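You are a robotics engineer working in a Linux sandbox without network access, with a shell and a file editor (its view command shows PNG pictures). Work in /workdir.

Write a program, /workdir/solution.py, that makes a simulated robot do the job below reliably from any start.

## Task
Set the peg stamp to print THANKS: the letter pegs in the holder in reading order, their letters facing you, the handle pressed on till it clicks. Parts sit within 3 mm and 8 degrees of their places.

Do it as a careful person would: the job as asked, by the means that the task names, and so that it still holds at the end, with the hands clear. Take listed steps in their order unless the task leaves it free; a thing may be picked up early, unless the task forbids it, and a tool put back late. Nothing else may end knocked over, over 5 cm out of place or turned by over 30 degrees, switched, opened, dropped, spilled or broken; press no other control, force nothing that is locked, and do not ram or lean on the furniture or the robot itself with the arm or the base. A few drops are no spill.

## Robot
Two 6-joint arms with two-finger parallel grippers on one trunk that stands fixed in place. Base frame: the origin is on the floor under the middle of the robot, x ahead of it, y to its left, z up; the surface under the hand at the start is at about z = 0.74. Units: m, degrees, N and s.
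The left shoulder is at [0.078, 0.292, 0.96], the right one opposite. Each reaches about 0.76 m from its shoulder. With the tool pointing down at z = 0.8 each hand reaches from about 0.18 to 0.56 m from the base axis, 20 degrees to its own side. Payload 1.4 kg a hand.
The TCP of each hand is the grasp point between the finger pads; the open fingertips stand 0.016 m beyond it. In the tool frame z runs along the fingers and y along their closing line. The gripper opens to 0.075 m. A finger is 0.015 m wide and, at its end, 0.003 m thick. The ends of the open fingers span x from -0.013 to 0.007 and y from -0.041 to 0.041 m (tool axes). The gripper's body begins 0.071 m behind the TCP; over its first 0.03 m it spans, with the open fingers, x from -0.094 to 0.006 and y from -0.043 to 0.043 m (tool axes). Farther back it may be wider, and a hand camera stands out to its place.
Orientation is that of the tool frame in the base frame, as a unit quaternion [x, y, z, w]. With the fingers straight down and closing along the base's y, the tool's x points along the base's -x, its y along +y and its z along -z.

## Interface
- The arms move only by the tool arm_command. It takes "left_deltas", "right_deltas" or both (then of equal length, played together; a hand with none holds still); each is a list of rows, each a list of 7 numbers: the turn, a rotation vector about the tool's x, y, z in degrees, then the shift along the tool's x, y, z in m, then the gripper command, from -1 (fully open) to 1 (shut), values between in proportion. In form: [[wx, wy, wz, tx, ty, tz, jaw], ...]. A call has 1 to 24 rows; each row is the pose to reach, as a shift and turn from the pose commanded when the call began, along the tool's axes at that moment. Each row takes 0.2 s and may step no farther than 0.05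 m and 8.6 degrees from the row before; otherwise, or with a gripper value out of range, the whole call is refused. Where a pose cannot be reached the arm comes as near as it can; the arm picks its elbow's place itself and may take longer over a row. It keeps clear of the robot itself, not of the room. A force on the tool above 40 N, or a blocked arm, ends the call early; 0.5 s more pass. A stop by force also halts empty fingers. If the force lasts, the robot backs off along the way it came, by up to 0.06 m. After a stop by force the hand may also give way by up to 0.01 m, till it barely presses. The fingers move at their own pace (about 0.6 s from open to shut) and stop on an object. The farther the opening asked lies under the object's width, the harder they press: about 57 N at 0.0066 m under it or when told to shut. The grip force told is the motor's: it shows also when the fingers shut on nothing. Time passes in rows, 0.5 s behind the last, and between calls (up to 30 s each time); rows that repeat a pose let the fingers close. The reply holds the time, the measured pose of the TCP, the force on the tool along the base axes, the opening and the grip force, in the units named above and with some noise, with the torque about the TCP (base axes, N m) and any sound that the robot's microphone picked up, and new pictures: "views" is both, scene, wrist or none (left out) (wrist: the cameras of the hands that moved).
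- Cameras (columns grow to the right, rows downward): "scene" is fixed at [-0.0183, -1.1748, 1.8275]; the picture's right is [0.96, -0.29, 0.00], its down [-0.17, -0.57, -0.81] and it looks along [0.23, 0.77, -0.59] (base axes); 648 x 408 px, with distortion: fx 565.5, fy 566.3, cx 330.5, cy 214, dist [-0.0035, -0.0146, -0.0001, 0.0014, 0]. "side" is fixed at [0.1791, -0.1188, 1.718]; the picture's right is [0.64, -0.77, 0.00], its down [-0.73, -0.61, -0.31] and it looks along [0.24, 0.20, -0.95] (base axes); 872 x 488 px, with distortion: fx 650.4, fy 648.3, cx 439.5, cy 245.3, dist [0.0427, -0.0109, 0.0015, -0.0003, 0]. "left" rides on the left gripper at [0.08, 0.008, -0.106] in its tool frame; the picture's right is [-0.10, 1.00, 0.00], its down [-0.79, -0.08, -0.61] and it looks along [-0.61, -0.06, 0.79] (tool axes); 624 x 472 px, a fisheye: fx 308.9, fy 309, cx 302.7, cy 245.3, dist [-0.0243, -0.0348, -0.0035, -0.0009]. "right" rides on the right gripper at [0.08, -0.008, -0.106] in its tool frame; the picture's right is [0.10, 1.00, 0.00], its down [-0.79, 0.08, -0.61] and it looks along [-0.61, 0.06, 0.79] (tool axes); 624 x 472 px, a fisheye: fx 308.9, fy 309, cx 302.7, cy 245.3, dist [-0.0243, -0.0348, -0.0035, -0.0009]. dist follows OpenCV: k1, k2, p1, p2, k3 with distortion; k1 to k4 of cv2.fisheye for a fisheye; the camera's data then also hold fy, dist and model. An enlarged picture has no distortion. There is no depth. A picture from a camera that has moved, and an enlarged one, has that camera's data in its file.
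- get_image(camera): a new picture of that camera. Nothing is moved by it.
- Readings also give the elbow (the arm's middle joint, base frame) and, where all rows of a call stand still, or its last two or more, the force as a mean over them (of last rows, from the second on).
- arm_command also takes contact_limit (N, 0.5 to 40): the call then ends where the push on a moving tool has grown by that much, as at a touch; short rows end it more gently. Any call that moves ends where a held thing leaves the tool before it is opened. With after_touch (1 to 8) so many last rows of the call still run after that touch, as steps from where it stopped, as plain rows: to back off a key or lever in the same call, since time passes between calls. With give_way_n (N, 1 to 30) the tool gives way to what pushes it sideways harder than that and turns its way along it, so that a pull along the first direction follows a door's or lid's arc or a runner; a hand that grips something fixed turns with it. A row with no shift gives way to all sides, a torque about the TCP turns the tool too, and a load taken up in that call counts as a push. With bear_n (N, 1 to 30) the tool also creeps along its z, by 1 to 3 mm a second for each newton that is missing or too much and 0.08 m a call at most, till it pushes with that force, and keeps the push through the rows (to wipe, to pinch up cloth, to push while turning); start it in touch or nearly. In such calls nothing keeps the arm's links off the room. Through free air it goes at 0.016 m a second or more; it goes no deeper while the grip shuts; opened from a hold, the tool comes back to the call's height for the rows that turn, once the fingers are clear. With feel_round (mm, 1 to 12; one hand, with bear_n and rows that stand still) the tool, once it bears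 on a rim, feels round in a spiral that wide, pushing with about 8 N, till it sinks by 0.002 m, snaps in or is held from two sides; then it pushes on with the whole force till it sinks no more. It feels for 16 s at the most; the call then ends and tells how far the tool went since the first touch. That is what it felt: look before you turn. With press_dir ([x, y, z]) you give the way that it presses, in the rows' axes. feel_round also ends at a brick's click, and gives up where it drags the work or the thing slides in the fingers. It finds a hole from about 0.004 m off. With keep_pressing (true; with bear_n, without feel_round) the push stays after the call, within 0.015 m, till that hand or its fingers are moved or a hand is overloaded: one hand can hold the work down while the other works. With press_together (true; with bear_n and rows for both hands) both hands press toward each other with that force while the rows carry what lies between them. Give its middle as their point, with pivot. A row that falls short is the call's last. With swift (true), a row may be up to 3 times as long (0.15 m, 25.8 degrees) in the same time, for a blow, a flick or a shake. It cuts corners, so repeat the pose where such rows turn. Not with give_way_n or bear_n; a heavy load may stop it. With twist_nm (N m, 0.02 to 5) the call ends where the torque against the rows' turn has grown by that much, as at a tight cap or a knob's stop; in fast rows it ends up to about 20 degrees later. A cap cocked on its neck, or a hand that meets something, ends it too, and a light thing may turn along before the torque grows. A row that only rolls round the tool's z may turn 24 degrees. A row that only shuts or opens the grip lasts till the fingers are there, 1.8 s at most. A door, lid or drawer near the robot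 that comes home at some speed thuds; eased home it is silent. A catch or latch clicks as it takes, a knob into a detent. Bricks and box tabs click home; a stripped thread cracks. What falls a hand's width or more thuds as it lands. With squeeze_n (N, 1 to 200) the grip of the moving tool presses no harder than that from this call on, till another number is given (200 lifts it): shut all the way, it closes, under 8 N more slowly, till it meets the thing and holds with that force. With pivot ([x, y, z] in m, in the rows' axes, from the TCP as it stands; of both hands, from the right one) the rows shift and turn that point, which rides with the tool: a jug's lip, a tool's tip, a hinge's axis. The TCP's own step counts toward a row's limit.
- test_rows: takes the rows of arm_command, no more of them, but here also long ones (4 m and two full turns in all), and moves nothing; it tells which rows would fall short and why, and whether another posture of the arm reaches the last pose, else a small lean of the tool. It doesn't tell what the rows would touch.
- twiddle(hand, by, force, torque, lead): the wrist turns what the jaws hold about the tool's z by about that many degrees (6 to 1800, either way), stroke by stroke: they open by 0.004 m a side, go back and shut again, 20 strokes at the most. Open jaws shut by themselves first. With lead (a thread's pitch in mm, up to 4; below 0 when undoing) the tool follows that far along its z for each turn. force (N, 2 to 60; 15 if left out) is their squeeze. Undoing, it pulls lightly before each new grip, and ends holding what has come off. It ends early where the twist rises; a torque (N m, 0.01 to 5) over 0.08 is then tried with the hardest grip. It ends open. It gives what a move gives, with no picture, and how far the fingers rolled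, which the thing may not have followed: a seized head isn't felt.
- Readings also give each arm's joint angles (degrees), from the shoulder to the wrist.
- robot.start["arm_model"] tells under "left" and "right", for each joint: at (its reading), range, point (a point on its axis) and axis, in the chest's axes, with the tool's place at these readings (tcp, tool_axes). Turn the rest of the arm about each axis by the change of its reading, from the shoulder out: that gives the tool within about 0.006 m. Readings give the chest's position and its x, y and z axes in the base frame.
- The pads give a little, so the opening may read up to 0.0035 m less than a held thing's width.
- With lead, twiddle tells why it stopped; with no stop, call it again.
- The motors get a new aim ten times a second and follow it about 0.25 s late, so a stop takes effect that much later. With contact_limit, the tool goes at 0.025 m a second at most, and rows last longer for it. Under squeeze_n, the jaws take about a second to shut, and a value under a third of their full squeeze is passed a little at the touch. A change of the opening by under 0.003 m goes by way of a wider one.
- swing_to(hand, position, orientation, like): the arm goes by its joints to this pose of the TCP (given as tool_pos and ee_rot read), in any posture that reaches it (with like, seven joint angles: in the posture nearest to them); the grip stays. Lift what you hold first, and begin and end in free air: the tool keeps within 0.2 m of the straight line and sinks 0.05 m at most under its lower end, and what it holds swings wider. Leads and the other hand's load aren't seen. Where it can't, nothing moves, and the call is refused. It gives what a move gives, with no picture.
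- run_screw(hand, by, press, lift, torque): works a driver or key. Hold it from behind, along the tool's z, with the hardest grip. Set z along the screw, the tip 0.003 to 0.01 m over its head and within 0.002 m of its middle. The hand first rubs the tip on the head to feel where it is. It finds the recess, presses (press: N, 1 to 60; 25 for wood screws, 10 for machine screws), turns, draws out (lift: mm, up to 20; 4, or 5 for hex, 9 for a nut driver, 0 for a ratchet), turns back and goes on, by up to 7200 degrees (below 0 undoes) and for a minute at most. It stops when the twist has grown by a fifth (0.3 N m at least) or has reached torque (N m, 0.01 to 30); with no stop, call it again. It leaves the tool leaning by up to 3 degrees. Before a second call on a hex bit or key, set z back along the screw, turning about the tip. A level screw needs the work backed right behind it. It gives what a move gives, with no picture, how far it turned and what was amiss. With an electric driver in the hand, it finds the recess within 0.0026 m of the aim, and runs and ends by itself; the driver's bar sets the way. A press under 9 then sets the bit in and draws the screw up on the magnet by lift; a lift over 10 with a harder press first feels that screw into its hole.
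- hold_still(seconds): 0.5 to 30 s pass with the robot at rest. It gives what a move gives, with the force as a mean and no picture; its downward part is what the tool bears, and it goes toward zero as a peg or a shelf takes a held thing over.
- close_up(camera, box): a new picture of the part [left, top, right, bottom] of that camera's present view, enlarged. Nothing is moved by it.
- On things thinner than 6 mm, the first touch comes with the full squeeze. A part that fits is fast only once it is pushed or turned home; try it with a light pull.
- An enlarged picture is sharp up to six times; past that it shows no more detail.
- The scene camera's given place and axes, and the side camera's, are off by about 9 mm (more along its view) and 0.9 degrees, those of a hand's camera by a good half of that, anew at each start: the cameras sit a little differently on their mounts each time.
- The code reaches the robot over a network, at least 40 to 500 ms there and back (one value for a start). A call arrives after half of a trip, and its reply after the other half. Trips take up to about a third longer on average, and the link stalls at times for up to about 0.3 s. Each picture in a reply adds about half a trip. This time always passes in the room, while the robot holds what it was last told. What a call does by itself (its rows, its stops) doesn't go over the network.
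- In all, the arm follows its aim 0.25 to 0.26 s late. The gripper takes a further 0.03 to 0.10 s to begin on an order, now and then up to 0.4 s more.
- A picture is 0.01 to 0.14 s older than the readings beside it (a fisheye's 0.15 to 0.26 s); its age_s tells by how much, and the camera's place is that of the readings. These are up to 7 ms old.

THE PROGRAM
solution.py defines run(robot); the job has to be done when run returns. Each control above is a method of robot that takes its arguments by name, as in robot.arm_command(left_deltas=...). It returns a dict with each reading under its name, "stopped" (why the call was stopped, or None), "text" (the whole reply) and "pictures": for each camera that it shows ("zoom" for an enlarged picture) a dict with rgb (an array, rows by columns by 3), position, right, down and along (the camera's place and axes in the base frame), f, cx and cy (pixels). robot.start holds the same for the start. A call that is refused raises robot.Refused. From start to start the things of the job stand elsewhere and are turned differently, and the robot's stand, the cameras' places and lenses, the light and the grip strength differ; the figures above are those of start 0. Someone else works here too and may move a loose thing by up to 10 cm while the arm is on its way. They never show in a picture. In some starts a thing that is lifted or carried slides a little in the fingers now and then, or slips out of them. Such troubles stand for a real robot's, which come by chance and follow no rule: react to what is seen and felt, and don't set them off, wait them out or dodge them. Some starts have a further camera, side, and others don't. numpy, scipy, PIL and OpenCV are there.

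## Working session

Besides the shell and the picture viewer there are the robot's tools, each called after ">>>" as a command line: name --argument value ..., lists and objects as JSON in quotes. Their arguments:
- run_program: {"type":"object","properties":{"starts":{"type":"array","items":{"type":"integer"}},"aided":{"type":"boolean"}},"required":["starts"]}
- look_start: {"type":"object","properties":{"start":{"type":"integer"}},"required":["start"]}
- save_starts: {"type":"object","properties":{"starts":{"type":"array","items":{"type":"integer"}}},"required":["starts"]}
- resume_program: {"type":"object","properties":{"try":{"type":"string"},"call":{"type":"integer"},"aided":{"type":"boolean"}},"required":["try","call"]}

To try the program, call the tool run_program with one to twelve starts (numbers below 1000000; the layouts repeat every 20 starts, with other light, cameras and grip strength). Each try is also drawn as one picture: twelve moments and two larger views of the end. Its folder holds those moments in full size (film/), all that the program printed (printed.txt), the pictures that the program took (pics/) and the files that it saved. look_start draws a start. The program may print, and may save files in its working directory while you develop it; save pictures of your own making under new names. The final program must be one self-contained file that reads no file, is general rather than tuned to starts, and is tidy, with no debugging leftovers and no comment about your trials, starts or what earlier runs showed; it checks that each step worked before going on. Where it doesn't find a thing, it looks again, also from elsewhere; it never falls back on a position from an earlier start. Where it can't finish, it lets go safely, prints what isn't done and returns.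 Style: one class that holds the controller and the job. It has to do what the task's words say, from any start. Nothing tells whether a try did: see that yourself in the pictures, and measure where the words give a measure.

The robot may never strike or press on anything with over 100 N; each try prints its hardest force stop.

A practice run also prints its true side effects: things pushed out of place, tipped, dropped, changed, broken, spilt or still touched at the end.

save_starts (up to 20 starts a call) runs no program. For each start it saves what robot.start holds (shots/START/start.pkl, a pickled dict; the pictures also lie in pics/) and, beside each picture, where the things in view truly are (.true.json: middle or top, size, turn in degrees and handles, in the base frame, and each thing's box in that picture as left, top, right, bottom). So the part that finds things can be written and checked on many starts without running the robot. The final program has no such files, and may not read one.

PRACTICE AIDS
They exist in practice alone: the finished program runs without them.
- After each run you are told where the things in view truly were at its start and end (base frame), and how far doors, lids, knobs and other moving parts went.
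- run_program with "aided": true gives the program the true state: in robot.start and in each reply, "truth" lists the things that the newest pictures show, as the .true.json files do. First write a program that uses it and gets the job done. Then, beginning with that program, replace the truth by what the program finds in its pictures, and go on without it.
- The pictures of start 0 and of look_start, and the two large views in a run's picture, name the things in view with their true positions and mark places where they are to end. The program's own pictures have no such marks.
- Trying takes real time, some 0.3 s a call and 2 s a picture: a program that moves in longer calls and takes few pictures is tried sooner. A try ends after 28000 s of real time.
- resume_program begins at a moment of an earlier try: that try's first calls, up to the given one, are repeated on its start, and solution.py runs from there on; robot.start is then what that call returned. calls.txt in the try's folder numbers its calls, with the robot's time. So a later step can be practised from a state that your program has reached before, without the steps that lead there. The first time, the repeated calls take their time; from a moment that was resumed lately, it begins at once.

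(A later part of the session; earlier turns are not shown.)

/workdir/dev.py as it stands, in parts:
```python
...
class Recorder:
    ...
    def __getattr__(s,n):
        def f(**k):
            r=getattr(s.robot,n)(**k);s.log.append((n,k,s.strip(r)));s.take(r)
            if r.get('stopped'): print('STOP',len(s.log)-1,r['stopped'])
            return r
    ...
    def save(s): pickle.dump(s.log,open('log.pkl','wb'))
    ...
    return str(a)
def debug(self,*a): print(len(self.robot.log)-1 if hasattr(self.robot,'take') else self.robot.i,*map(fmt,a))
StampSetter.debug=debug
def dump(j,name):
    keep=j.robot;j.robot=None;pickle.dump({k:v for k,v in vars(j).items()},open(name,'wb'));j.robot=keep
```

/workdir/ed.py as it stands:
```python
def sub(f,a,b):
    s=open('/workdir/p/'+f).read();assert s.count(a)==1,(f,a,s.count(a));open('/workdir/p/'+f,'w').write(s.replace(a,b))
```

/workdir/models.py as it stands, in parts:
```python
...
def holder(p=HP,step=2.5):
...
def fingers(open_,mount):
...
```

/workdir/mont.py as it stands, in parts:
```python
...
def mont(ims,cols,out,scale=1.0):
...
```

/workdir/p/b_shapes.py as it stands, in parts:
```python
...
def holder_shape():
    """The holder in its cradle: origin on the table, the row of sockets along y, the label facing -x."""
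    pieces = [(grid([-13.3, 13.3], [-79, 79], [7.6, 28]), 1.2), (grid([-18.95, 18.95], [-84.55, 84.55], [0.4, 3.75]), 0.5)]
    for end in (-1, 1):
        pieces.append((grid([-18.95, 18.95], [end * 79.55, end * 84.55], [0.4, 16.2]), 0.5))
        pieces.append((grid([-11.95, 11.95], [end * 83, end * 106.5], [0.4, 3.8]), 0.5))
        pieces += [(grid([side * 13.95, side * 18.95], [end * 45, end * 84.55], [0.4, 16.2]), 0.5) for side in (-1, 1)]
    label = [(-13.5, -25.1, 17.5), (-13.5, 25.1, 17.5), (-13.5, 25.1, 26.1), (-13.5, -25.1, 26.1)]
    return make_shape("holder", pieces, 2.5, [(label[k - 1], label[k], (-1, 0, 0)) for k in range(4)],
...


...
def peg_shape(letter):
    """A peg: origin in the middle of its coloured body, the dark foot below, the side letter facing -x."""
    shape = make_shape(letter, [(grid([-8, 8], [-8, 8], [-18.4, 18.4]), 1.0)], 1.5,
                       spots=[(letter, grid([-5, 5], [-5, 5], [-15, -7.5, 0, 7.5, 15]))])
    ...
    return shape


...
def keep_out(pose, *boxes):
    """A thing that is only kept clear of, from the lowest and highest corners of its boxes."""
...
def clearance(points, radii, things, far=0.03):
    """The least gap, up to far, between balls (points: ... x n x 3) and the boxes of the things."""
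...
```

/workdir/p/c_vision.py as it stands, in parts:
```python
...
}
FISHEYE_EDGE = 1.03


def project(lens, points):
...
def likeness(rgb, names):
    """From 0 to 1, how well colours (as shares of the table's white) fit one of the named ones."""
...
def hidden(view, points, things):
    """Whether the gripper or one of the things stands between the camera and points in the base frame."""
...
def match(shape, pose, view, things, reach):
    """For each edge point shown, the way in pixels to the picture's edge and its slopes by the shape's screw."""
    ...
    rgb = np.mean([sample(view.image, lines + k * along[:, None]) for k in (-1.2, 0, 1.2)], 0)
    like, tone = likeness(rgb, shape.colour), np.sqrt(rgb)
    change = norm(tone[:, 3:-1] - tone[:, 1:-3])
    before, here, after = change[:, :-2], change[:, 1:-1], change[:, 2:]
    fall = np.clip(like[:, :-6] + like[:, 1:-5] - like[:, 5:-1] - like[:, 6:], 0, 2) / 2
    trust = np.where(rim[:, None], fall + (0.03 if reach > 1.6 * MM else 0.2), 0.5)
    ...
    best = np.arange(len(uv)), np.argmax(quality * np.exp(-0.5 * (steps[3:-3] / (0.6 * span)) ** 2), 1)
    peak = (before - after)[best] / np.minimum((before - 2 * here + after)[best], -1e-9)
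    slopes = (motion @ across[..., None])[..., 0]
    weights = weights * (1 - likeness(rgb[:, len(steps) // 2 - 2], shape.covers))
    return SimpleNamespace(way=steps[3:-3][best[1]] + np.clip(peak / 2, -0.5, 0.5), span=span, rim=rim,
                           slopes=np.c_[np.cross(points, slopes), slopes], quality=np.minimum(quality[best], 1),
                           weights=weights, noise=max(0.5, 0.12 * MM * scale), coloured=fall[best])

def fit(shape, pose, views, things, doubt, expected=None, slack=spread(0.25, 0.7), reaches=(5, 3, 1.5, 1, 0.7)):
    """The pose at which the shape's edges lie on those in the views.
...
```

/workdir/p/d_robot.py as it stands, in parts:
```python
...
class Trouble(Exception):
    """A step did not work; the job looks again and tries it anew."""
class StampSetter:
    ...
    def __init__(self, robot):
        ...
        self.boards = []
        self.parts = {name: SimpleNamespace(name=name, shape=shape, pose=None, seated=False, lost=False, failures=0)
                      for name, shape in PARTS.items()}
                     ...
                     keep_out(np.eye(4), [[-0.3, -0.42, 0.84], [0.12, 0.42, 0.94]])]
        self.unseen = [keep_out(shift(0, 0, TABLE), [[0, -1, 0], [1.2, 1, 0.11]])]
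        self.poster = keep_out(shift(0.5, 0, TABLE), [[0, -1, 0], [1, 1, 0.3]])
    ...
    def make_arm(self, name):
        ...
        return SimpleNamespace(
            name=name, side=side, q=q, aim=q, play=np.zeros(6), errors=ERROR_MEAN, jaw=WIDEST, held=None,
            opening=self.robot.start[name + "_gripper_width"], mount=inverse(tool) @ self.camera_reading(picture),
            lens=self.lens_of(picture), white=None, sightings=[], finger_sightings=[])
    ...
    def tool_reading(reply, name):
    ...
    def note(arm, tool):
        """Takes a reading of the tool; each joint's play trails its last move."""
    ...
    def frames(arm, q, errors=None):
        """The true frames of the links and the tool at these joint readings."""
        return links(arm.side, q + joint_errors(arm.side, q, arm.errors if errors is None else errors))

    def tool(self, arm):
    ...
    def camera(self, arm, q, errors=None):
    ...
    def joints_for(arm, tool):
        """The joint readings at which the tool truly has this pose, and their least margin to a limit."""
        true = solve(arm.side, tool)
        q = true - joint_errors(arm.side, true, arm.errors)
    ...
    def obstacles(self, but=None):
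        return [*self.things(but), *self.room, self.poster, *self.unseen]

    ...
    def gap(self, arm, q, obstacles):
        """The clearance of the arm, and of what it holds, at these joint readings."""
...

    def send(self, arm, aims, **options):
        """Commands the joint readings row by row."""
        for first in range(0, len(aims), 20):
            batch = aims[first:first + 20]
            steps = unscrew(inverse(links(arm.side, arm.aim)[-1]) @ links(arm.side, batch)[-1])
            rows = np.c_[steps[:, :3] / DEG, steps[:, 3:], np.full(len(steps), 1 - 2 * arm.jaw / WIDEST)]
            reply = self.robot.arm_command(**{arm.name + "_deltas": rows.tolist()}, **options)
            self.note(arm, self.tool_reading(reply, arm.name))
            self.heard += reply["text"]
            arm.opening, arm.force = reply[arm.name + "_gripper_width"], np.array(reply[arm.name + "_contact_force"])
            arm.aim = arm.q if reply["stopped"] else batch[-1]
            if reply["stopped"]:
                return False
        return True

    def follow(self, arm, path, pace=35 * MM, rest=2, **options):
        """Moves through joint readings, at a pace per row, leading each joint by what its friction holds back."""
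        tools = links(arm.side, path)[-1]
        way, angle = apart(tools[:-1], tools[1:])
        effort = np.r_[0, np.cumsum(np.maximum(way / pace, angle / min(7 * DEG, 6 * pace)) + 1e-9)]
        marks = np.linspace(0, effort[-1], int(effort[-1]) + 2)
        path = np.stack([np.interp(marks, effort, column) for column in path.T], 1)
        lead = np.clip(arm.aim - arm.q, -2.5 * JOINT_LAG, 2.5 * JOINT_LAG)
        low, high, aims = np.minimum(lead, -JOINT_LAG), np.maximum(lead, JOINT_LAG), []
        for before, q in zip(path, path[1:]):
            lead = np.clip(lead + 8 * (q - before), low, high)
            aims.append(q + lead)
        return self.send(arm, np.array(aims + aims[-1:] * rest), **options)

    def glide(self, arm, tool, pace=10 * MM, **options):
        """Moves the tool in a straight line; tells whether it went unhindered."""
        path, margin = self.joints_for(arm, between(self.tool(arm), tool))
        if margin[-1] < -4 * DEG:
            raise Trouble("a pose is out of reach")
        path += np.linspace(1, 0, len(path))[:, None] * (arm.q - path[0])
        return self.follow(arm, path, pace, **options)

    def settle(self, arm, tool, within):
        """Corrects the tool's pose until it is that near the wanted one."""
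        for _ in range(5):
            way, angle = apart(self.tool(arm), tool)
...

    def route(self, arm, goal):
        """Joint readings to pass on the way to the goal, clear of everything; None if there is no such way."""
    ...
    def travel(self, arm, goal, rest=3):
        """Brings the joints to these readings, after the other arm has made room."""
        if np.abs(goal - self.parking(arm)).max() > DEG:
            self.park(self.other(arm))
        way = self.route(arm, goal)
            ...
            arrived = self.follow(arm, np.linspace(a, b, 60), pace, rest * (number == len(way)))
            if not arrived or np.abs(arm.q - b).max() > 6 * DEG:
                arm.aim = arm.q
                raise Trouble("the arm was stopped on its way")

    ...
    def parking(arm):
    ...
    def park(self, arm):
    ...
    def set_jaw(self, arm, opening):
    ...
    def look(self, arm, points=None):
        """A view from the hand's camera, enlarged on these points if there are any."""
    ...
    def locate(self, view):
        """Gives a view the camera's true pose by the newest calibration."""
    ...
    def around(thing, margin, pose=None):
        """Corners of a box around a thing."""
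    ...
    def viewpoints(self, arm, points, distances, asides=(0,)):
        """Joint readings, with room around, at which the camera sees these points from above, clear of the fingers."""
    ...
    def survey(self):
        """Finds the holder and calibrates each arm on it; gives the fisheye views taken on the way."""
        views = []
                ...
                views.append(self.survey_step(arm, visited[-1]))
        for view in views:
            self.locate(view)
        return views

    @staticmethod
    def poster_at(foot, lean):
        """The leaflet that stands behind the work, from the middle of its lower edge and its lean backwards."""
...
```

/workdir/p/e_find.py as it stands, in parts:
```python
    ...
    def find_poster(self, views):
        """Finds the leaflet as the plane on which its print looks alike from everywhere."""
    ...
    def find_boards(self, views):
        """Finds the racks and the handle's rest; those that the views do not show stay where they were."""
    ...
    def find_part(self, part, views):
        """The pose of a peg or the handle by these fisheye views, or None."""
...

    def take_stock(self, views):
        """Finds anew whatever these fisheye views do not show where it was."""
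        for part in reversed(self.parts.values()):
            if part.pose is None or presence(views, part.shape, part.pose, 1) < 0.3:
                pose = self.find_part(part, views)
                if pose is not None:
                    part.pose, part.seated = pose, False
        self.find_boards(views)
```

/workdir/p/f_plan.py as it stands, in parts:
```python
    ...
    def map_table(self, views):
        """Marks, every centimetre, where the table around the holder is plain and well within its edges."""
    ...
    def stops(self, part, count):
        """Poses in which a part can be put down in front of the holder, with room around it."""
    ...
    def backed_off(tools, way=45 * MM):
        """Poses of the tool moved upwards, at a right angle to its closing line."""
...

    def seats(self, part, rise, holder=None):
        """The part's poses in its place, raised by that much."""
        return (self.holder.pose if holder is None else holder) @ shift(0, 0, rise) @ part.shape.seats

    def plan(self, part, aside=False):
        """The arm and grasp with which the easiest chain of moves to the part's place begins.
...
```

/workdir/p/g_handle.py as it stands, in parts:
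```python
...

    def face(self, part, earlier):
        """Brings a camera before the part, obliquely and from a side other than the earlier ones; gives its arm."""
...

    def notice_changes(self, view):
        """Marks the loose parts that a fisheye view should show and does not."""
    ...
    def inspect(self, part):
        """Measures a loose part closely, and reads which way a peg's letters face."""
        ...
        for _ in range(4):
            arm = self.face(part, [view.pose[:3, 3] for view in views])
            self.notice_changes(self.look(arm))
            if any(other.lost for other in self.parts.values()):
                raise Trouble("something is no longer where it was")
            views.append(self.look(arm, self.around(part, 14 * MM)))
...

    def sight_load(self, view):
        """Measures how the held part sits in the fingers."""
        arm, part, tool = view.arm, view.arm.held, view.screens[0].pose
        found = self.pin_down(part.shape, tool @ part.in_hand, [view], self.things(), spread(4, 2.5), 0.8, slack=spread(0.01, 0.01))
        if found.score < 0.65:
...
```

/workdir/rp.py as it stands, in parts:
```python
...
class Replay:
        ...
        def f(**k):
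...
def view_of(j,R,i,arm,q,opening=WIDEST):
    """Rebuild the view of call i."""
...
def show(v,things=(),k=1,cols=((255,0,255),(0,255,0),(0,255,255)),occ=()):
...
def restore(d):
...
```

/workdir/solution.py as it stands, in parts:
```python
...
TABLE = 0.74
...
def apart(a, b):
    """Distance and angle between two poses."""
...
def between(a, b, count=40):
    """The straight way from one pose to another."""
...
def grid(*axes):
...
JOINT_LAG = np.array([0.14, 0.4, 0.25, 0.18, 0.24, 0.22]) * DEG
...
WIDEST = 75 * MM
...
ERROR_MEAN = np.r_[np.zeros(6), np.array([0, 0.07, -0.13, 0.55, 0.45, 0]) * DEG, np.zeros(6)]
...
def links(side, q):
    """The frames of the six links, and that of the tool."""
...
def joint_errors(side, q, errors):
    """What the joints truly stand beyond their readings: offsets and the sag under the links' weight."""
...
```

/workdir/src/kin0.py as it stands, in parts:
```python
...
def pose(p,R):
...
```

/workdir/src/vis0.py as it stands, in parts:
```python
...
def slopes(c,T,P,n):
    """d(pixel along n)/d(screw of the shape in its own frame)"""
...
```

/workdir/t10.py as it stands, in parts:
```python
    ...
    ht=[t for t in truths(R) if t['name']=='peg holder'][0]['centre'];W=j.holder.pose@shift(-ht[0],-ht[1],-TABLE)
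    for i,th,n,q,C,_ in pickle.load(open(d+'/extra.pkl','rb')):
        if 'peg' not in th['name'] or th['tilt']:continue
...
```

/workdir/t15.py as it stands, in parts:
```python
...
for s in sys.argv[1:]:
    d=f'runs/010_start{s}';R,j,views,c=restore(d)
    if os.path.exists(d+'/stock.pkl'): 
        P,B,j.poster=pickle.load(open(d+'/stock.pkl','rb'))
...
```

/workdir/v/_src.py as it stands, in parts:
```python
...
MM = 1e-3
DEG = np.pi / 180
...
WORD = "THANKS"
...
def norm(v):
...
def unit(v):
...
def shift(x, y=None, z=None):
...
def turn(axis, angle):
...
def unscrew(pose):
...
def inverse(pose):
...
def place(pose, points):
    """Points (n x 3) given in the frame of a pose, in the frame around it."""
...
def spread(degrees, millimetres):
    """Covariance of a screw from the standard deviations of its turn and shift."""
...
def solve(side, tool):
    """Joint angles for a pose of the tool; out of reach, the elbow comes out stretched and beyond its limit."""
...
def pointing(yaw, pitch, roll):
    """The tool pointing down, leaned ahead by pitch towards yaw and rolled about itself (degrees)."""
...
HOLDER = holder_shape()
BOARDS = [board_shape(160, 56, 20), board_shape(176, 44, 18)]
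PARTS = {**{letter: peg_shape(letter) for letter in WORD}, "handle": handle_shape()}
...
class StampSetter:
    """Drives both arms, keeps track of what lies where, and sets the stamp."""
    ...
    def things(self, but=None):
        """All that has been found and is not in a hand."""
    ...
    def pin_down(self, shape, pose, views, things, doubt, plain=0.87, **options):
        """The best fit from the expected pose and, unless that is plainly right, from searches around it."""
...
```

```bash
cd /workdir && cat >> rp.py <<'E'
def load(d):
    R=Replay(d);j=StampSetter(R);vars(j).update(pickle.load(open(d+'/state.pkl','rb')));j.robot=R
    for n,p in j.parts.items(): p.shape=PARTS[n]
    j.holder.shape=HOLDER
    return R,j
def fmt(a):
    if isinstance(a,SimpleNamespace): return 'score %.2f col %.2f seen %d sd %s'%(a.score,a.coloured,a.seen,fmt(np.sqrt(np.diag(a.doubt))))
    if isinstance(a,np.ndarray) and a.shape==(6,): return '[%.1f %.1f %.1f|%.1f %.1f %.1f]'%tuple(a/([DEG]*3+[MM]*3))
    if isinstance(a,float): return '%.4g'%a
    return str(a)
StampSetter.debug=lambda self,*a:print(*map(fmt,a))
def seen_at(j,R,i):
    arm=j.arms[R.log[i][1]['camera']=='right'];op=[r[arm.name+'_gripper_width'] for n,k,r in R.log[:i] if arm.name+'_gripper_width' in r][-1]
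    return view_of(j,R,i,arm,None,op)
E
cat > t18.py <<'E'
exec(open('rp.py').read())
R,j=load('runs/011_start0');ims=[]
src=open('p/c_vision.py').read()
for name,calls,g in (('T',(84,86,93,100,107,114),pointing(90,0,0)),('H',(136,139,146,153,160,168),pointing(-90,10,0)),('A',(188,191,198,205,212,220),pointing(90,0,0))):
  g=shift(0,0,14.4*MM)@g@shift(0,0,-10*MM);V=[seen_at(j,R,i) for i in calls];sh=PARTS[name];ref=None
  for ex in (.5,1,2):
    exec(src.replace('np.sqrt(rgb)','rgb**%g*%g'%(ex,{.5:1,1:.7,2:.6}[ex])));out=[]
    for v in V:
        T=v.screens[0].pose;f=j.pin_down(sh,T@inverse(g),[v],[j.holder],spread(4,2.5),.8,slack=spread(.01,.01));d=unscrew(g@inverse(T)@f.pose)
        out.append('%.2f[%.1f %.1f %.1f]'%(f.score,*(d[3:]/MM)))
        if ex==1 and len(ims)<12: ims.append(show(v,[(sh,f.pose)],occ=[j.holder]))
    print(name,ex,*out,[int(v.f) for v in V])
mont(ims[:6]+ims[6:9],3,'v/m.png',.75)
E
python t18.py
```

```text
T 0.5 0.74[0.4 0.0 -0.8] 0.93[0.2 -0.1 -0.6] 0.84[0.1 -1.0 0.6] 0.95[0.1 -1.3 1.3] 0.96[-0.0 -1.3 1.3] 0.92[-0.0 -1.2 1.2] [1687, 720, 699, 669, 661, 641]
T 1 0.74[0.4 -0.1 -0.6] 0.91[0.2 0.0 -0.8] 0.86[0.1 -0.7 0.2] 0.95[0.1 -1.0 0.7] 0.95[0.0 -1.1 0.9] 0.90[0.0 -0.7 0.6] [1687, 720, 699, 669, 661, 641]
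T 2 0.94[0.3 1.1 -2.4] 0.95[0.2 0.3 -1.2] 0.89[0.2 -0.2 -0.6] 0.95[0.2 -0.3 -0.3] 0.95[0.1 -0.4 -0.1] 0.90[0.1 -0.0 -0.3] [1687, 720, 699, 669, 661, 641]
H 0.5 0.94[0.8 0.5 2.4] 0.83[0.5 0.8 2.4] 0.78[0.6 0.8 2.3] 0.90[0.3 1.9 -0.8] 0.85[0.5 0.8 2.4] 0.85[0.5 0.7 2.3] [1464, 438, 414, 406, 405, 405]
H 1 0.90[0.9 0.0 1.9] 0.85[0.4 1.0 2.7] 0.81[0.5 0.9 2.6] 0.85[0.4 0.7 2.4] 0.87[0.4 0.9 2.6] 0.85[0.4 0.8 2.5] [1464, 438, 414, 406, 405, 405]
H 2 0.92[0.9 0.4 2.4] 0.85[0.3 1.1 2.9] 0.85[0.4 1.0 2.8] 0.91[0.4 0.8 2.6] 0.94[0.4 0.9 2.7] 0.92[0.4 0.8 2.6] [1464, 438, 414, 406, 405, 405]
A 0.5 0.94[0.4 0.9 -0.4] 0.94[0.2 0.4 0.4] 0.94[0.2 -0.4 1.5] 0.74[0.1 -1.0 2.3] 0.69[0.1 -0.8 2.3] 0.81[-0.1 -1.0 2.3] [1706, 582, 559, 510, 505, 509]
A 1 0.94[0.4 0.8 -0.2] 0.94[0.2 0.4 0.4] 0.94[0.2 -0.2 1.2] 0.76[0.1 -0.8 1.9] 0.70[0.1 -0.5 1.8] 0.81[-0.0 -0.7 1.7] [1706, 582, 559, 510, 505, 509]
A 2 0.94[0.4 0.6 0.2] 0.89[0.3 0.3 0.5] 0.94[0.2 0.3 0.4] 0.76[0.1 -0.2 1.0] 0.70[0.1 0.1 0.9] 0.80[0.0 -0.2 0.9] [1706, 582, 559, 510, 505, 509]
```

View /workdir/v/m.png

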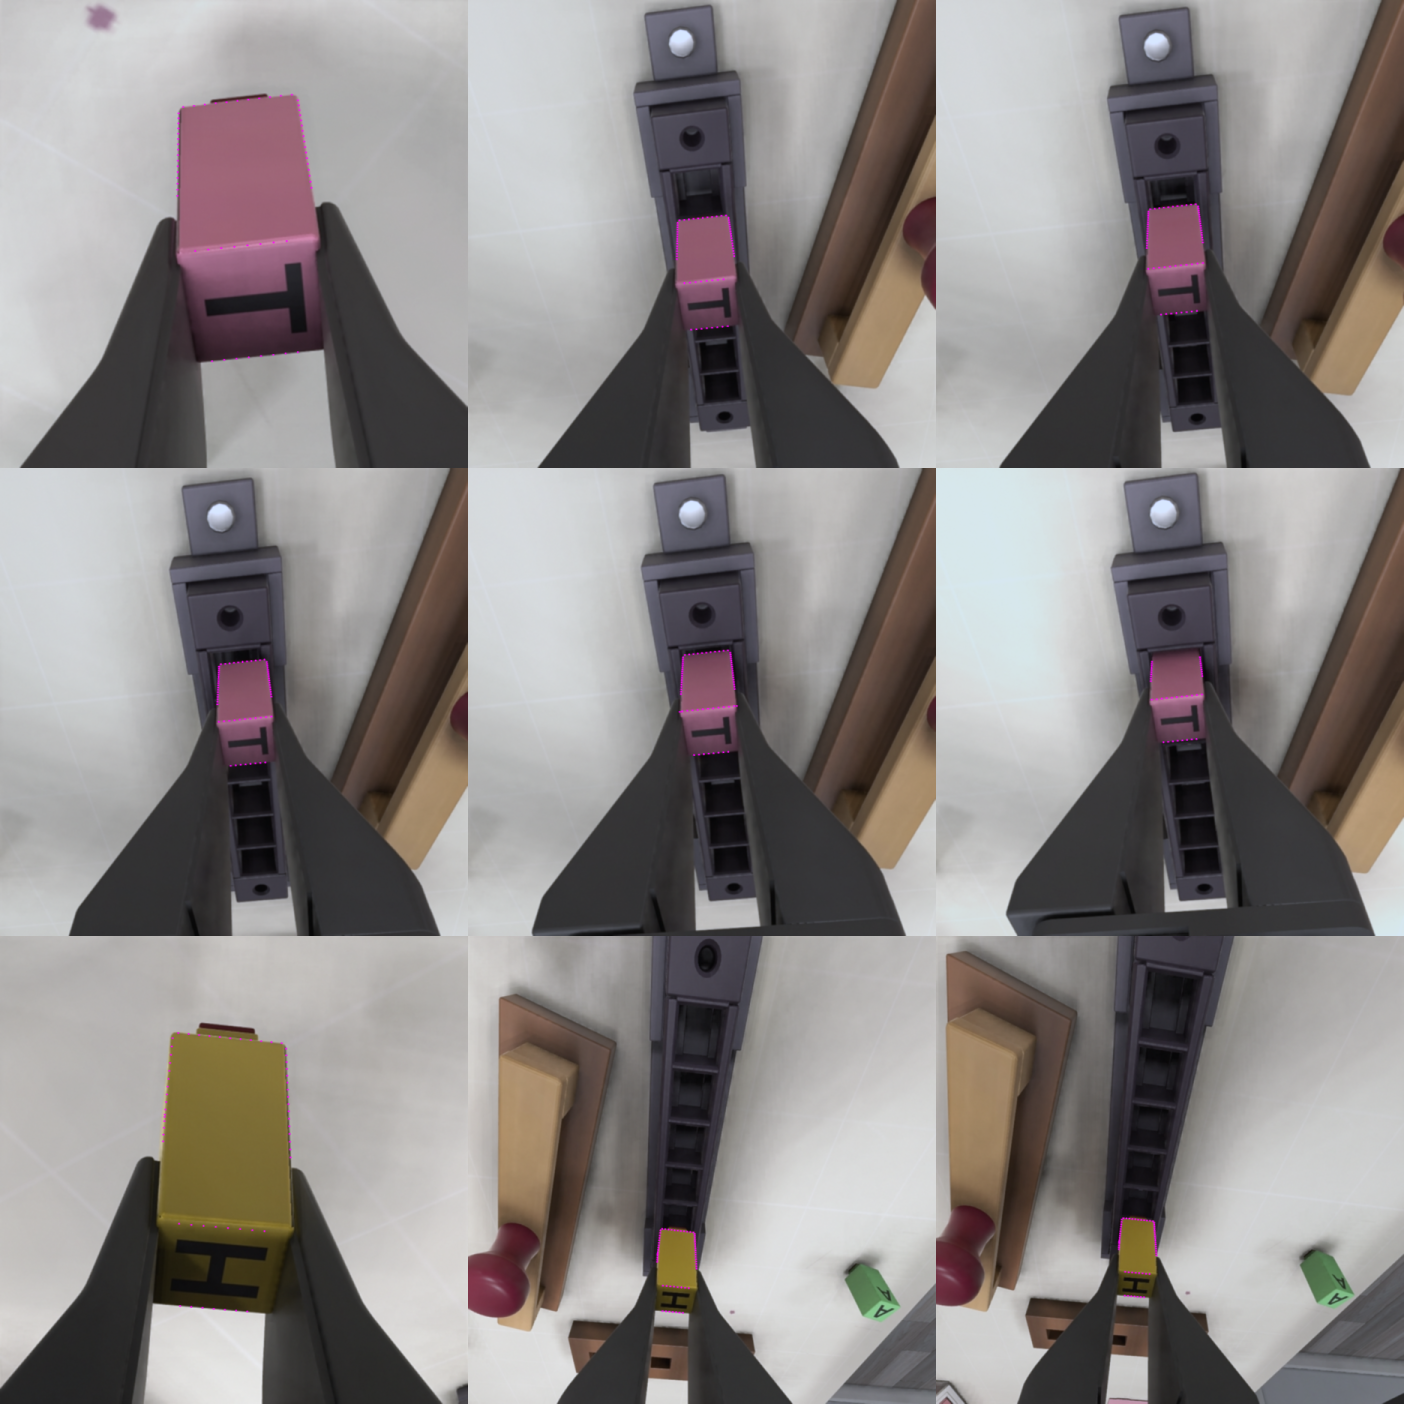

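```bash
cd /workdir && python - <<'E'
from ed import sub
sub('c_vision.py','''    like, tone = likeness(rgb, shape.colour), np.sqrt(rgb)
    change = norm(tone[:, 3:-1] - tone[:, 1:-3])
    before, here, after = change[:, :-2], change[:, 1:-1], change[:, 2:]
''','''    like = likeness(rgb, shape.colour)
    change, rise = (norm(tone[:, 3:-1] - tone[:, 1:-3]) for tone in (np.sqrt(rgb), rgb ** 2.2))
    before, here, after = change[:, :-2], change[:, 1:-1], change[:, 2:]
''')
sub('c_vision.py','''    peak = (before - after)[best] / np.minimum((before - 2 * here + after)[best], -1e-9)
''','''    # Lenses blur light, not grey values: the edge lies where the light itself changes fastest.
    steepest = np.argmax(rise[:, 1:-1] * (np.abs(np.arange(here.shape[1]) - best[1][:, None]) <= 2), 1)
    before, here, after = (rise[best[0], steepest + k] for k in range(3))
    peak = (before - after) / np.minimum(before - 2 * here + after, -1e-9)
''')
sub('c_vision.py','way=steps[3:-3][best[1]] +','way=steps[3:-3][steepest] +')
E
cat > t19.py <<'E'
exec(open('rp.py').read())
src=open('p/c_vision.py').read().replace('weights=weights, noise','points=points, weights=weights, noise');exec(src)
from collections import defaultdict
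def rows(shape,pose,v,things):
    m=match(shape,pose,v,things,.7*MM);E=shape.edges;k=norm(m.points[:,None]-E[:,:3]).argmin(1);out=[]
    for i,e in enumerate(E[k]):
        d={}
        for n in (e[6:9],e[9:12]):
            a=np.abs(n).argmax()
            if abs(n[a])>.999:
                if e[6:9]@e[9:12]>.99: continue
                d['%s%.1f%s'%('xyz'[a],(abs(e[a]) if a<2 or shape.colour in WORD else e[a])/MM,'' if a==2 or n[a]*e[a]>0 else 'i')+('' if not(a==2 and shape.colour in WORD) else 'tb'[int(n[a]<0)])]=m.slopes[i,3:]@n
        if shape.colour in WORD:
            mid=unit(e[6:9]+e[9:12]);d['round' if m.rim[i] else 'inner']=m.slopes[i,3:]@mid
        out.append((d,m.slopes[i],m.way[i],m.quality[i]*m.weights[i]/m.noise**2,m.noise))
    return out
def solve_dims(S,fixed):
    keys=sorted({k for r in S for d,*_ in r for k in d}-set(fixed));x=np.zeros(len(keys));P=[np.zeros(6) for r in S]
    D=[(np.array([[d.get(k,0) for k in keys] for d,*_ in r]),*[np.array([e[i] for e in r]) for i in (1,2,3,4)]) for r in S]
    for it in range(8):
        H=np.eye(len(keys))/(1*MM)**2;b=np.zeros(len(keys));K=[]
        for (A,J,w,q,n),p in zip(D,P):
            t=q/(1+((w-A@x-J@p)/n)**2)**2*.25;C=np.linalg.inv(J.T@(J*t[:,None])+np.eye(6)*1e2);B=A.T@(J*t[:,None])
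            H+=A.T@(A*t[:,None])-B@C@B.T;b+=A.T@(t*w)-B@C@J.T@(t*w);K.append((C,t))
        x=np.linalg.solve(H,b);P=[C@J.T@(t*(w-A@x)) for (C,t),(A,J,w,q,n) in zip(K,D)]
    print(len(S),' '.join('%s:%+.2f(%.2f)'%(k,v/MM,s/MM) for k,v,s in zip(keys,x,np.sqrt(np.diag(np.linalg.inv(H))))))
SH,SP,SD=[],[],[]
for s in (0,2,4,10,14,19):
    d=f'runs/010_start{s}';R,j,views,c=restore(d);arms={a.name:a for a in j.arms}
    P,B,j.poster=pickle.load(open(d+'/stock.pkl','rb'))
    for n in P: j.parts[n].pose=P[n]
    j.boards=[SimpleNamespace(shape=BOARDS[k],pose=p) for k,p in B]
    for i,n,q,z in c['V']:
        if z:
            v=view_of(j,R,i,arms[n],q);th=j.things(but=j.holder);f=j.pin_down(HOLDER,j.holder.pose,[v],th,spread(2,4),slack=spread(.01,.01))
            if f.score>.85: SH.append(rows(HOLDER,f.pose,v,th))
    for i,t,n,q,_,_ in pickle.load(open(d+'/extra.pkl','rb')):
        v=view_of(j,R,i,arms[n],q);p=min(j.parts.values(),key=lambda p:norm(place(p.pose,p.shape.corners).mean(0)-t['centre']));th=j.things(but=p)
        f=j.pin_down(p.shape,p.pose,[v],th,spread(5,5),slack=spread(.01,.01))
        if f.pose[2,2]<-.9 and p.name in WORD: f.pose=f.pose@turn(0,np.pi)
        if f.score>.75: (SP if p.name in WORD else SD).append(rows(p.shape,f.pose,v,th))
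pickle.dump((SH,SP,SD),open('v/dims.pkl','wb'))
solve_dims(SH,['y79.0','z28.0']);solve_dims(SP,['x8.0','y8.0','z18.4t']);solve_dims(SD,['y79.0','z0.0'])
E
python t19.py
```

```text
96 x11.9:+0.02(0.01) x13.3:+0.05(0.01) x13.9i:-0.18(0.02) x18.9:+0.04(0.01) y106.5:-0.07(0.03) y45.0i:+0.05(0.03) y79.5i:-0.25(0.03) y84.5:-0.07(0.02) z0.4:+0.28(0.03) z16.2:-0.05(0.02) z3.8:+0.14(0.03) z7.6:-0.12(0.05)
65 inner:+0.21(0.13) round:+0.13(0.09) z18.4b:+0.08(0.16)
3 x10.8:+0.06(0.08) x11.0:+0.10(0.23) y62.1i:-0.13(0.17) y78.2:-0.17(0.17) z22.0:+0.14(0.30) z23.0:-0.22(0.51) z31.6:-0.70(0.25)
```

```bash
cd /workdir && python - <<'E'
from ed import sub
s=open('p/b_shapes.py').read()
s=s.replace('[0.4, ','[0.15, ').replace('[-13.3, 13.3]','[-13.35, 13.35]').replace('[-18.4, 18.4]), 1.0)]','[-18.5, 18.4]), 0.7)]').replace('side * 13.95','side * 14.1').replace('end * 79.55','end * 79.8')
open('p/b_shapes.py','w').write(s)
sub('d_robot.py','q=q, aim=q, play=np.zeros(6), errors=ERROR_MEAN, jaw=WIDEST, held=None,\n','q=q, aim=q, lead=np.zeros(6), play=np.zeros(6), errors=ERROR_MEAN, trim=np.eye(4),\n            jaw=WIDEST, held=None,\n')
sub('d_robot.py','''        return links(arm.side, q + joint_errors(arm.side, q, arm.errors if errors is None else errors))''',
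'''        true = q + joint_errors(arm.side, q, arm.errors if errors is None else errors)
        return [arm.trim @ frame for frame in links(arm.side, true)]''')
sub('d_robot.py','true = solve(arm.side, tool)','true = solve(arm.side, inverse(arm.trim) @ tool)')
s=open('p/d_robot.py').read()
a=s.index('    def send(');b=s.index('    def route(')
s=s[:a]+'''    def send(self, arm, aims, **options):
        """Commands the joint readings row by row; tells whether all rows ran."""
        for first in range(0, len(aims), 20):
            batch = aims[first:first + 20]
            steps = unscrew(inverse(links(arm.side, arm.aim)[-1]) @ links(arm.side, batch)[-1])
            rows = np.c_[steps[:, :3] / DEG, steps[:, 3:], np.full(len(steps), 1 - 2 * arm.jaw / WIDEST)]
            reply = self.robot.arm_command(**{arm.name + "_deltas": rows.tolist()}, **options)
            self.note(arm, self.tool_reading(reply, arm.name))
            self.heard += reply["text"]
            arm.opening, arm.force = reply[arm.name + "_gripper_width"], np.array(reply[arm.name + "_contact_force"])
            arm.aim = arm.q if reply["stopped"] else batch[-1]
            if arm.held and arm.opening < 4 * MM:
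                self.lose(arm)
            if reply["stopped"]:
                return False
        return True

    def lose(self, arm):
        part, arm.held.pose, arm.held.lost, arm.held = arm.held, self.load_pose(arm), True, None
        raise Trouble(f"{part.name} has left the fingers")

    def follow(self, arm, path, pace=35 * MM, rest=2, touch=False, **options):
        """Moves through joint readings, at a pace per row, leading each joint by what its friction holds back.

        The commanded pose cannot be read; unless the move may touch something, where it ends tells about it.
        """
        tools = links(arm.side, path)[-1]
        way, angle = apart(tools[:-1], tools[1:])
        effort = np.r_[0, np.cumsum(np.maximum(way / pace, angle / min(7 * DEG, 6 * pace)) + 1e-9)]
        marks = np.linspace(0, effort[-1], int(effort[-1]) + 2)
        path, aims = np.stack([np.interp(marks, effort, column) for column in path.T], 1), []
        for before, q in zip(path, path[1:]):
            arm.lead = np.clip(arm.lead + 3 * (q - before), -JOINT_LAG, JOINT_LAG)
            aims.append(q + arm.lead)
        arrived = self.send(arm, np.array(aims + aims[-1:] * rest), **options)
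        if arrived and rest and not touch:
            arm.aim = arm.aim + np.clip(0.5 * (arm.q + arm.lead - arm.aim), -0.5 * DEG, 0.5 * DEG)
        return arrived

    def glide(self, arm, tool, pace=10 * MM, **options):
        """Moves the tool in a straight line; tells whether it went unhindered."""
        path, margin = self.joints_for(arm, between(self.tool(arm), tool))
        if margin[-1] < -4 * DEG:
            raise Trouble("a pose is out of reach")
        path += np.linspace(1, 0, len(path))[:, None] * (arm.q - path[0])
        return self.follow(arm, path, pace, **options)

    def settle(self, arm, tool, across, along):
        """Corrects the tool's pose until it is that near the wanted one, sideways and in height."""
        for _ in range(4):
            off = (self.tool(arm) - tool)[:3, 3]
            self.debug("   settle", np.r_[unscrew(self.tool(arm) @ inverse(tool))[:3], off])
            if norm(off[:2]) < across and abs(off[2]) < along and apart(self.tool(arm), tool)[1] < 1.2 * DEG:
                break
            self.glide(arm, tool)

'''+s[b:]
s=s.replace('''        if np.abs(goal - self.parking(arm)).max() > DEG:
''','''        arm.trim = np.eye(4)
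        if np.abs(goal - self.parking(arm)).max() > DEG:
''')
s=s.replace('''            if not arrived or np.abs(arm.q - b).max() > 6 * DEG:
                arm.aim = arm.q
''','''            if not arrived or np.abs(arm.q - b).max() > 6 * DEG:
''')
s=s.replace('''        for view in views:
            self.locate(view)
        return views
''','''        for view in views:
            self.locate(view)
        self.find_poster(views)
        self.map_table(views)
        self.take_stock(views)
''').replace('''calibrates each arm on it; gives the fisheye views taken on the way."""''','''calibrates each arm on it, and finds all else in the views taken on the way."""''')
s=s.replace('self.unseen = [keep_out(shift(0, 0, TABLE), [[0, -1, 0], [1.2, 1, 0.11]])]','self.unseen = keep_out(shift(0, 0, TABLE), [[0, -1, 0], [1.2, 1, 0.11]])')
s=s.replace('''        return [*self.things(but), *self.room, self.poster, *self.unseen]''','''        """What to keep clear of; while a part is lost, that is all the space just above the table."""
        return [*self.things(but), *self.room, self.poster] + [self.unseen] * self.anything_lost()

    def anything_lost(self):
        return any(part.lost for part in self.parts.values())''')
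s=s.replace('seated=False, lost=False','seated=False, lost=True')
open('p/d_robot.py','w').write(s)

s=open('p/e_find.py').read()
s=s[:s.index('    def take_stock')]+'''    def take_stock(self, views):
        """Finds the lost parts, and the boards, in these fisheye views."""
        for part in reversed(self.parts.values()):
            pose = self.find_part(part, views) if part.lost else None
            if pose is not None:
                part.pose, part.lost, part.seated = pose, False, False
                self.debug("found", part.name, pose[:3, 3], pose[2, 2])
        self.find_boards(views)

    def search(self):
        """Looks for the lost parts from several sides: where they last were, then all over the table."""
        places = [part.pose[:2, 3] for part in self.parts.values() if part.lost and part.pose is not None]
        places += list(place(self.holder.pose, grid([0.1, -0.1], [0.22, 0, -0.22], [0]))[:, :2])
        views = []
        for x, y in places:
            points, eyes = np.array([[x, y, TABLE]]) + grid([-0.03, 0.03], [-0.03, 0.03], [0]), []
            for _ in range(3):
                arm = self.face(points, [0.26, 0.32, 0.38], eyes)
                if arm:
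                    views.append(self.look(arm))
                    eyes.append(views[-1].pose[:3, 3])
            self.take_stock(views)
            if not self.anything_lost():
                return
        for part in self.parts.values():
            if part.lost:
                part.pose, part.lost, part.seated = None, False, False

'''
open('p/e_find.py','w').write(s)

s=open('p/g_handle.py').read()
a=s.index('    def face(');b=s.index('    def notice_changes')
s=s[:a]+'''    def face(self, points, distances, earlier, part=None):
        """Brings a camera obliquely before these points, or a corner of this part, away from earlier places.

        Gives the arm that went, or None if neither can.
        """
        middle, choices = points.mean(0), []
        for arm in self.arms:
            q = self.viewpoints(arm, points, distances, [-0.3, 0, 0.3])
            eyes = self.camera(arm, q)[:, :3, 3]
            sights = unit(eyes - middle)
            cost = 0.3 * norm(q - arm.q) + 5 * norm(eyes - middle) + 4 * np.abs(sights[:, 2] - 0.76)
            cost += sum(5 * np.maximum(0.7 - norm(sights - unit(eye - middle)), 0) for eye in earlier)
            if part:
                cost -= 2 * np.abs(sights @ part.pose[:3, :2]).min(1)
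            for k in np.argsort(cost)[:25]:
                eye = SimpleNamespace(pose=shift(eyes[k]), screens=[])
                covered = hidden(eye, place(part.pose, part.shape.skin), self.things(but=part)).mean() if part else 0
                choices.append((cost[k] + 6 * covered, arm, q[k]))
        if not choices:
            return None
        _, arm, q = min(choices, key=lambda choice: choice[0])
        self.set_jaw(arm, WIDEST)
        self.travel(arm, q)
        return arm

'''+s[b:]
s=s.replace('''            arm = self.face(part, [view.pose[:3, 3] for view in views])
            self.notice_changes(self.look(arm))
            if any(other.lost for other in self.parts.values()):
''','''            arm = self.face(self.around(part, 6 * MM), [0.2, 0.25, 0.31], [view.pose[:3, 3] for view in views], part)
            if arm is None:
                break
            self.notice_changes(self.look(arm))
            if self.anything_lost():
''')
s=s[:s.index('    def sight_load')]+'''    def sight_load(self, arm):
        """Measures how the held part sits in the fingers."""
        part, things = arm.held, self.things()
        view = self.look(arm, self.around(part, 10 * MM, self.load_pose(arm)))
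        for doubt in (spread(4, 2.5), spread(12, 6), spread(25, 8)):
            found = self.pin_down(part.shape, self.load_pose(arm), [view], things, doubt, 0.8, slack=EXACT)
            self.debug("load", found, unscrew(inverse(self.load_pose(arm)) @ found.pose))
            if found.score > 0.62:
                part.in_hand = inverse(self.tool(arm)) @ found.pose
                return True
        return False

    def load_pose(self, arm):
        return self.tool(arm) @ arm.held.in_hand

    # ------------------------------------------------------------ picking up and putting down

    def pick(self, arm, part, grasp):
        """Takes the part by this grasp, looking at it again on the way down, and lifts it."""
        self.set_jaw(arm, grasp.opening)
        self.travel(arm, self.joints_for(arm, self.backed_off(part.pose @ grasp.pose))[0])
        for way in (18 * MM, 0):
            view = self.look(arm, self.around(part, 8 * MM))
            found = self.pin_down(part.shape, part.pose, [view], self.things(but=part), spread(2.5, 2.5), 0.8, slack=EXACT)
            self.debug("pregrasp", found, unscrew(inverse(part.pose) @ found.pose))
            if found.score < 0.6:
                raise Trouble(f"{part.name} is not as it was")
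            part.pose = found.pose
            if not self.glide(arm, self.backed_off(part.pose @ grasp.pose, way), 5 * MM):
                raise Trouble(f"the fingers met something on their way to {part.name}")
        self.settle(arm, part.pose @ grasp.pose, 1.5 * MM, 1.5 * MM)
        self.set_jaw(arm, 0)
        self.debug("grip", arm.opening)
        if not -5 * MM < arm.opening - grasp.width < 3 * MM:
            self.set_jaw(arm, grasp.opening)
            raise Trouble(f"the fingers did not close well on {part.name}")
        arm.held, arm.grasp, part.in_hand = part, grasp, inverse(self.tool(arm)) @ part.pose
        self.glide(arm, shift(0, 0, 30 * MM) @ self.tool(arm))

    def let_go(self, arm):
        """Opens the fingers and draws them clear."""
        arm.held.pose, arm.held = self.load_pose(arm), None
        self.set_jaw(arm, arm.grasp.opening)
        self.glide(arm, self.backed_off(self.tool(arm)))

    def deliver(self, arm):
        """Carries the held part to its place, or to where it can be grasped anew."""
        part = arm.held
        self.sight_load(arm)
        grasp = SimpleNamespace(pose=inverse(part.in_hand), opening=arm.grasp.opening, cost=0)
        costs = self.costs(arm, part, part.stops, [grasp])[:, 0] + part.values
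        best = int(costs.argmin())
        self.debug("deliver", part.name, best, costs[best], part.stops[best][:3, 3])
        if np.isinf(costs[best]):
            raise Trouble(f"there is no place for {part.name}")
        part.values[best] += 3
        if best < len(part.shape.seats):
            self.insert(arm, best)
        else:
            self.put_down(arm, part.stops[best])

    def put_down(self, arm, pose):
        part = arm.held
        self.travel(arm, self.joints_for(arm, shift(0, 0, 25 * MM) @ pose @ inverse(part.in_hand))[0])
        self.sight_load(arm)
        self.glide(arm, shift(0, 0, 7 * MM) @ pose @ inverse(part.in_hand), 5 * MM)
        self.glide(arm, shift(0, 0, -2 * MM) @ pose @ inverse(part.in_hand), 3 * MM, touch=True)
        self.debug("put down", unscrew(inverse(pose) @ self.load_pose(arm)), arm.force)
        self.let_go(arm)

    # ------------------------------------------------------------ setting the stamp

    def take_bearings(self, arm):
        """Trims the arm's reckoning, for as long as it stays here, so that the holder lies where the camera sees it."""
        view = self.look(arm, self.around(self.holder, 0))
        things = self.things(but=self.holder)
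        if arm.held:
            things.append(SimpleNamespace(shape=arm.held.shape, pose=self.load_pose(arm)))
        found = self.pin_down(HOLDER, self.holder.pose, [view], things, spread(1, 2), 0.8, slack=EXACT)
        self.debug("holder", found, unscrew(inverse(self.holder.pose) @ found.pose))
        if found.score > 0.6:
            arm.trim = self.holder.pose @ inverse(found.pose) @ arm.trim

    def insert(self, arm, seat):
        """Steers the held part into its place by sight."""
        part, shape = arm.held, arm.held.shape

        def tool_at(rise):
            return self.seats(part, rise)[seat] @ inverse(part.in_hand)

        def offset():
            return unscrew(inverse(self.seats(part, 0)[seat]) @ self.load_pose(arm))

        self.travel(arm, self.joints_for(arm, tool_at(shape.hover))[0])
        self.sight_load(arm)
        self.take_bearings(arm)
        self.settle(arm, tool_at(shape.hover), 2 * MM, 6 * MM)
        for _ in range(3):
            self.glide(arm, tool_at(shape.mouth), 5 * MM)
            self.sight_load(arm)
            self.take_bearings(arm)
            self.settle(arm, tool_at(shape.mouth), 0.9 * MM, 2.5 * MM)
            self.glide(arm, tool_at(shape.release), 1.5 * MM, touch=True)
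            self.debug("down", offset(), arm.force)
            if offset()[5] < shape.release + 3 * MM or part.name == "handle":
                break
        else:
            raise Trouble(f"{part.name} does not go in")
        if part.name == "handle":
            self.press(arm, offset)
        self.let_go(arm)
        self.set_jaw(arm, WIDEST)
        self.take_bearings(arm)
        self.check_seat(part, self.look(arm, self.around(part, 12 * MM)))

    def press(self, arm, offset):
        for k in range(10):
            self.heard = ""
            arm.aim = solve(arm.side, shift(0, 0, -2 * MM) @ links(arm.side, arm.aim)[-1]) if False else arm.aim
            ok = self.send(arm, solve(arm.side, shift(0, 0, -2 * MM) @ links(arm.side, arm.aim)[-1])[None].repeat(2, 0))
            self.debug("press", offset(), arm.force, self.heard[self.heard.index("chest axes"):].split("\\n", 1)[1:])
            if not ok or "click" in self.heard:
                break

    def check_seat(self, part, view):
        """Notes whether a close view shows the part all the way down in its place."""
        seat = min(self.seats(part, 0), key=lambda pose: apart(pose, part.pose)[1])
        fits = [fit(part.shape, shift(0, 0, rise * MM) @ seat, [view], self.things(but=part), spread(2, [0.6, 0.6, 8]),
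                    slack=EXACT, reaches=(3, 2, 1.5, 1, 0.7)) for rise in (0, 4, 8, 13)]
        found = max(fits, key=lambda found: found.score)
        way, angle = apart(seat, found.pose)
        part.seated = found.score > 0.55 and way < 2 * MM and angle < 5 * DEG
        part.pose = seat if part.seated else found.pose
        self.debug("seat", part.name, part.seated, found, unscrew(inverse(seat) @ found.pose))

'''
open('p/g_handle.py','w').write(s)
s=open('p/d_robot.py').read().replace('slack=spread(0.01, 0.01)','slack=EXACT');open('p/d_robot.py','w').write(s)
sub('c_vision.py','FISHEYE_EDGE = 1.03\n','FISHEYE_EDGE = 1.03\nEXACT = spread(0.01, 0.01)\n')
sub('f_plan.py','''    def seats(self, part, rise, holder=None):
        """The part's poses in its place, raised by that much."""
        return (self.holder.pose if holder is None else holder) @ shift''','''    def seats(self, part, rise):
        """The part's poses in its place, raised by that much."""
        return self.holder.pose @ shift''')
E
cat > p/h_job.py <<'E'
    # ------------------------------------------------------------ the job

    def in_the_way(self, part):
        """The loose part, if any, that lies over this one's place."""
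        way = np.concatenate([place(self.seats(part, rise)[0], part.shape.skin) for rise in (0, 20 * MM, 40 * MM)])
        return next((other for other in self.loose(but=part) if clearance(way, 0, [other]) < 8 * MM), None)

    def loose(self, but):
        return [part for part in self.parts.values() if part is not but and part.pose is not None and not part.seated]

    def fetch(self, part):
        """Picks up the part, or first a loose one that keeps it from its place."""
        other = self.in_the_way(part)
        if other is None:
            self.inspect(part)
            arm, grasp = self.plan(part)
            if arm:
                self.debug("plan", part.name, arm.name, unscrew(grasp.pose))
                return self.pick(arm, part, grasp)
            ends = np.r_[part.pose[None, :3, 3], self.seats(part, 0)[:, :3, 3]]
            other = min(self.loose(but=part), key=lambda other: clearance(ends, 0, [other], 1.0), default=None)
        if other:
            self.inspect(other)
            arm, grasp = self.plan(other, aside=True)
            if arm:
                return self.pick(arm, other, grasp)
        raise Trouble(f"there is no way to move {part.name}")

    def step(self, part):
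        """Does what comes next for the part that is due."""
        holding = [arm for arm in self.arms if arm.held]
        part.lost |= part.pose is None
        if holding:
            self.deliver(holding[0])
        elif self.anything_lost():
            self.search()
            if part.pose is None:
                raise Trouble(f"{part.name} is nowhere to be seen")
        else:
            self.fetch(part)

    def back_off(self):
        """Raises any hand that is down among the things."""
        for arm in self.arms:
            if self.gap(arm, arm.q, self.obstacles()) < 10 * MM and self.tool(arm)[2, 3] < TABLE + 0.13:
                self.glide(arm, self.backed_off(self.tool(arm)))

    def run(self):
        self.survey()
        self.debug("surveyed")
        for _ in range(60):
            part = next((part for part in self.parts.values() if not part.seated), None)
            if part is None or part.failures > 5:
                break
            try:
                self.step(part)
            except Trouble as trouble:
                self.debug(f"TROUBLE {trouble}")
                part.failures += 1
                self.back_off()
        for arm in self.arms:
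            self.park(arm)
E
cat > e7.py <<'E'
def run(robot):
    r=Recorder(robot);j=StampSetter(r);t=time.process_time();_s=j.survey
    def survey(): _s();dump(j,'state.pkl');print('cpu',round(time.process_time()-t))
    j.survey=survey
    try: j.run()
    except Exception: traceback.print_exc(file=sys.stdout)
    finally:
        r.save();sys.stdout=sys.__stdout__ if 0 else sys.stdout
E
python - <<'E'
s=open('/workdir/dev.py').read()
s=s.replace("def debug(self,*a): print(len(self.robot.log)-1 if hasattr(self.robot,'take') else self.robot.i,*map(fmt,a))",
"""def debug(self,*a):
    with open('debug.txt','a') as f: print(len(self.robot.log)-1,*map(fmt,a),file=f)""").replace("print('STOP',len(s.log)-1,r['stopped'])","print('STOP',len(s.log)-1,r['stopped'][:110],file=open('debug.txt','a'))")
s=s.replace("pickle.dump({k:v for k,v in vars(j).items()}","pickle.dump({k:v for k,v in vars(j).items() if not callable(v)}")
open('/workdir/dev.py','w').write(s)
E
cat p/[a-z]_*.py dev.py e7.py > solution.py && python -c "import solution"
```

```text
(no output)
```

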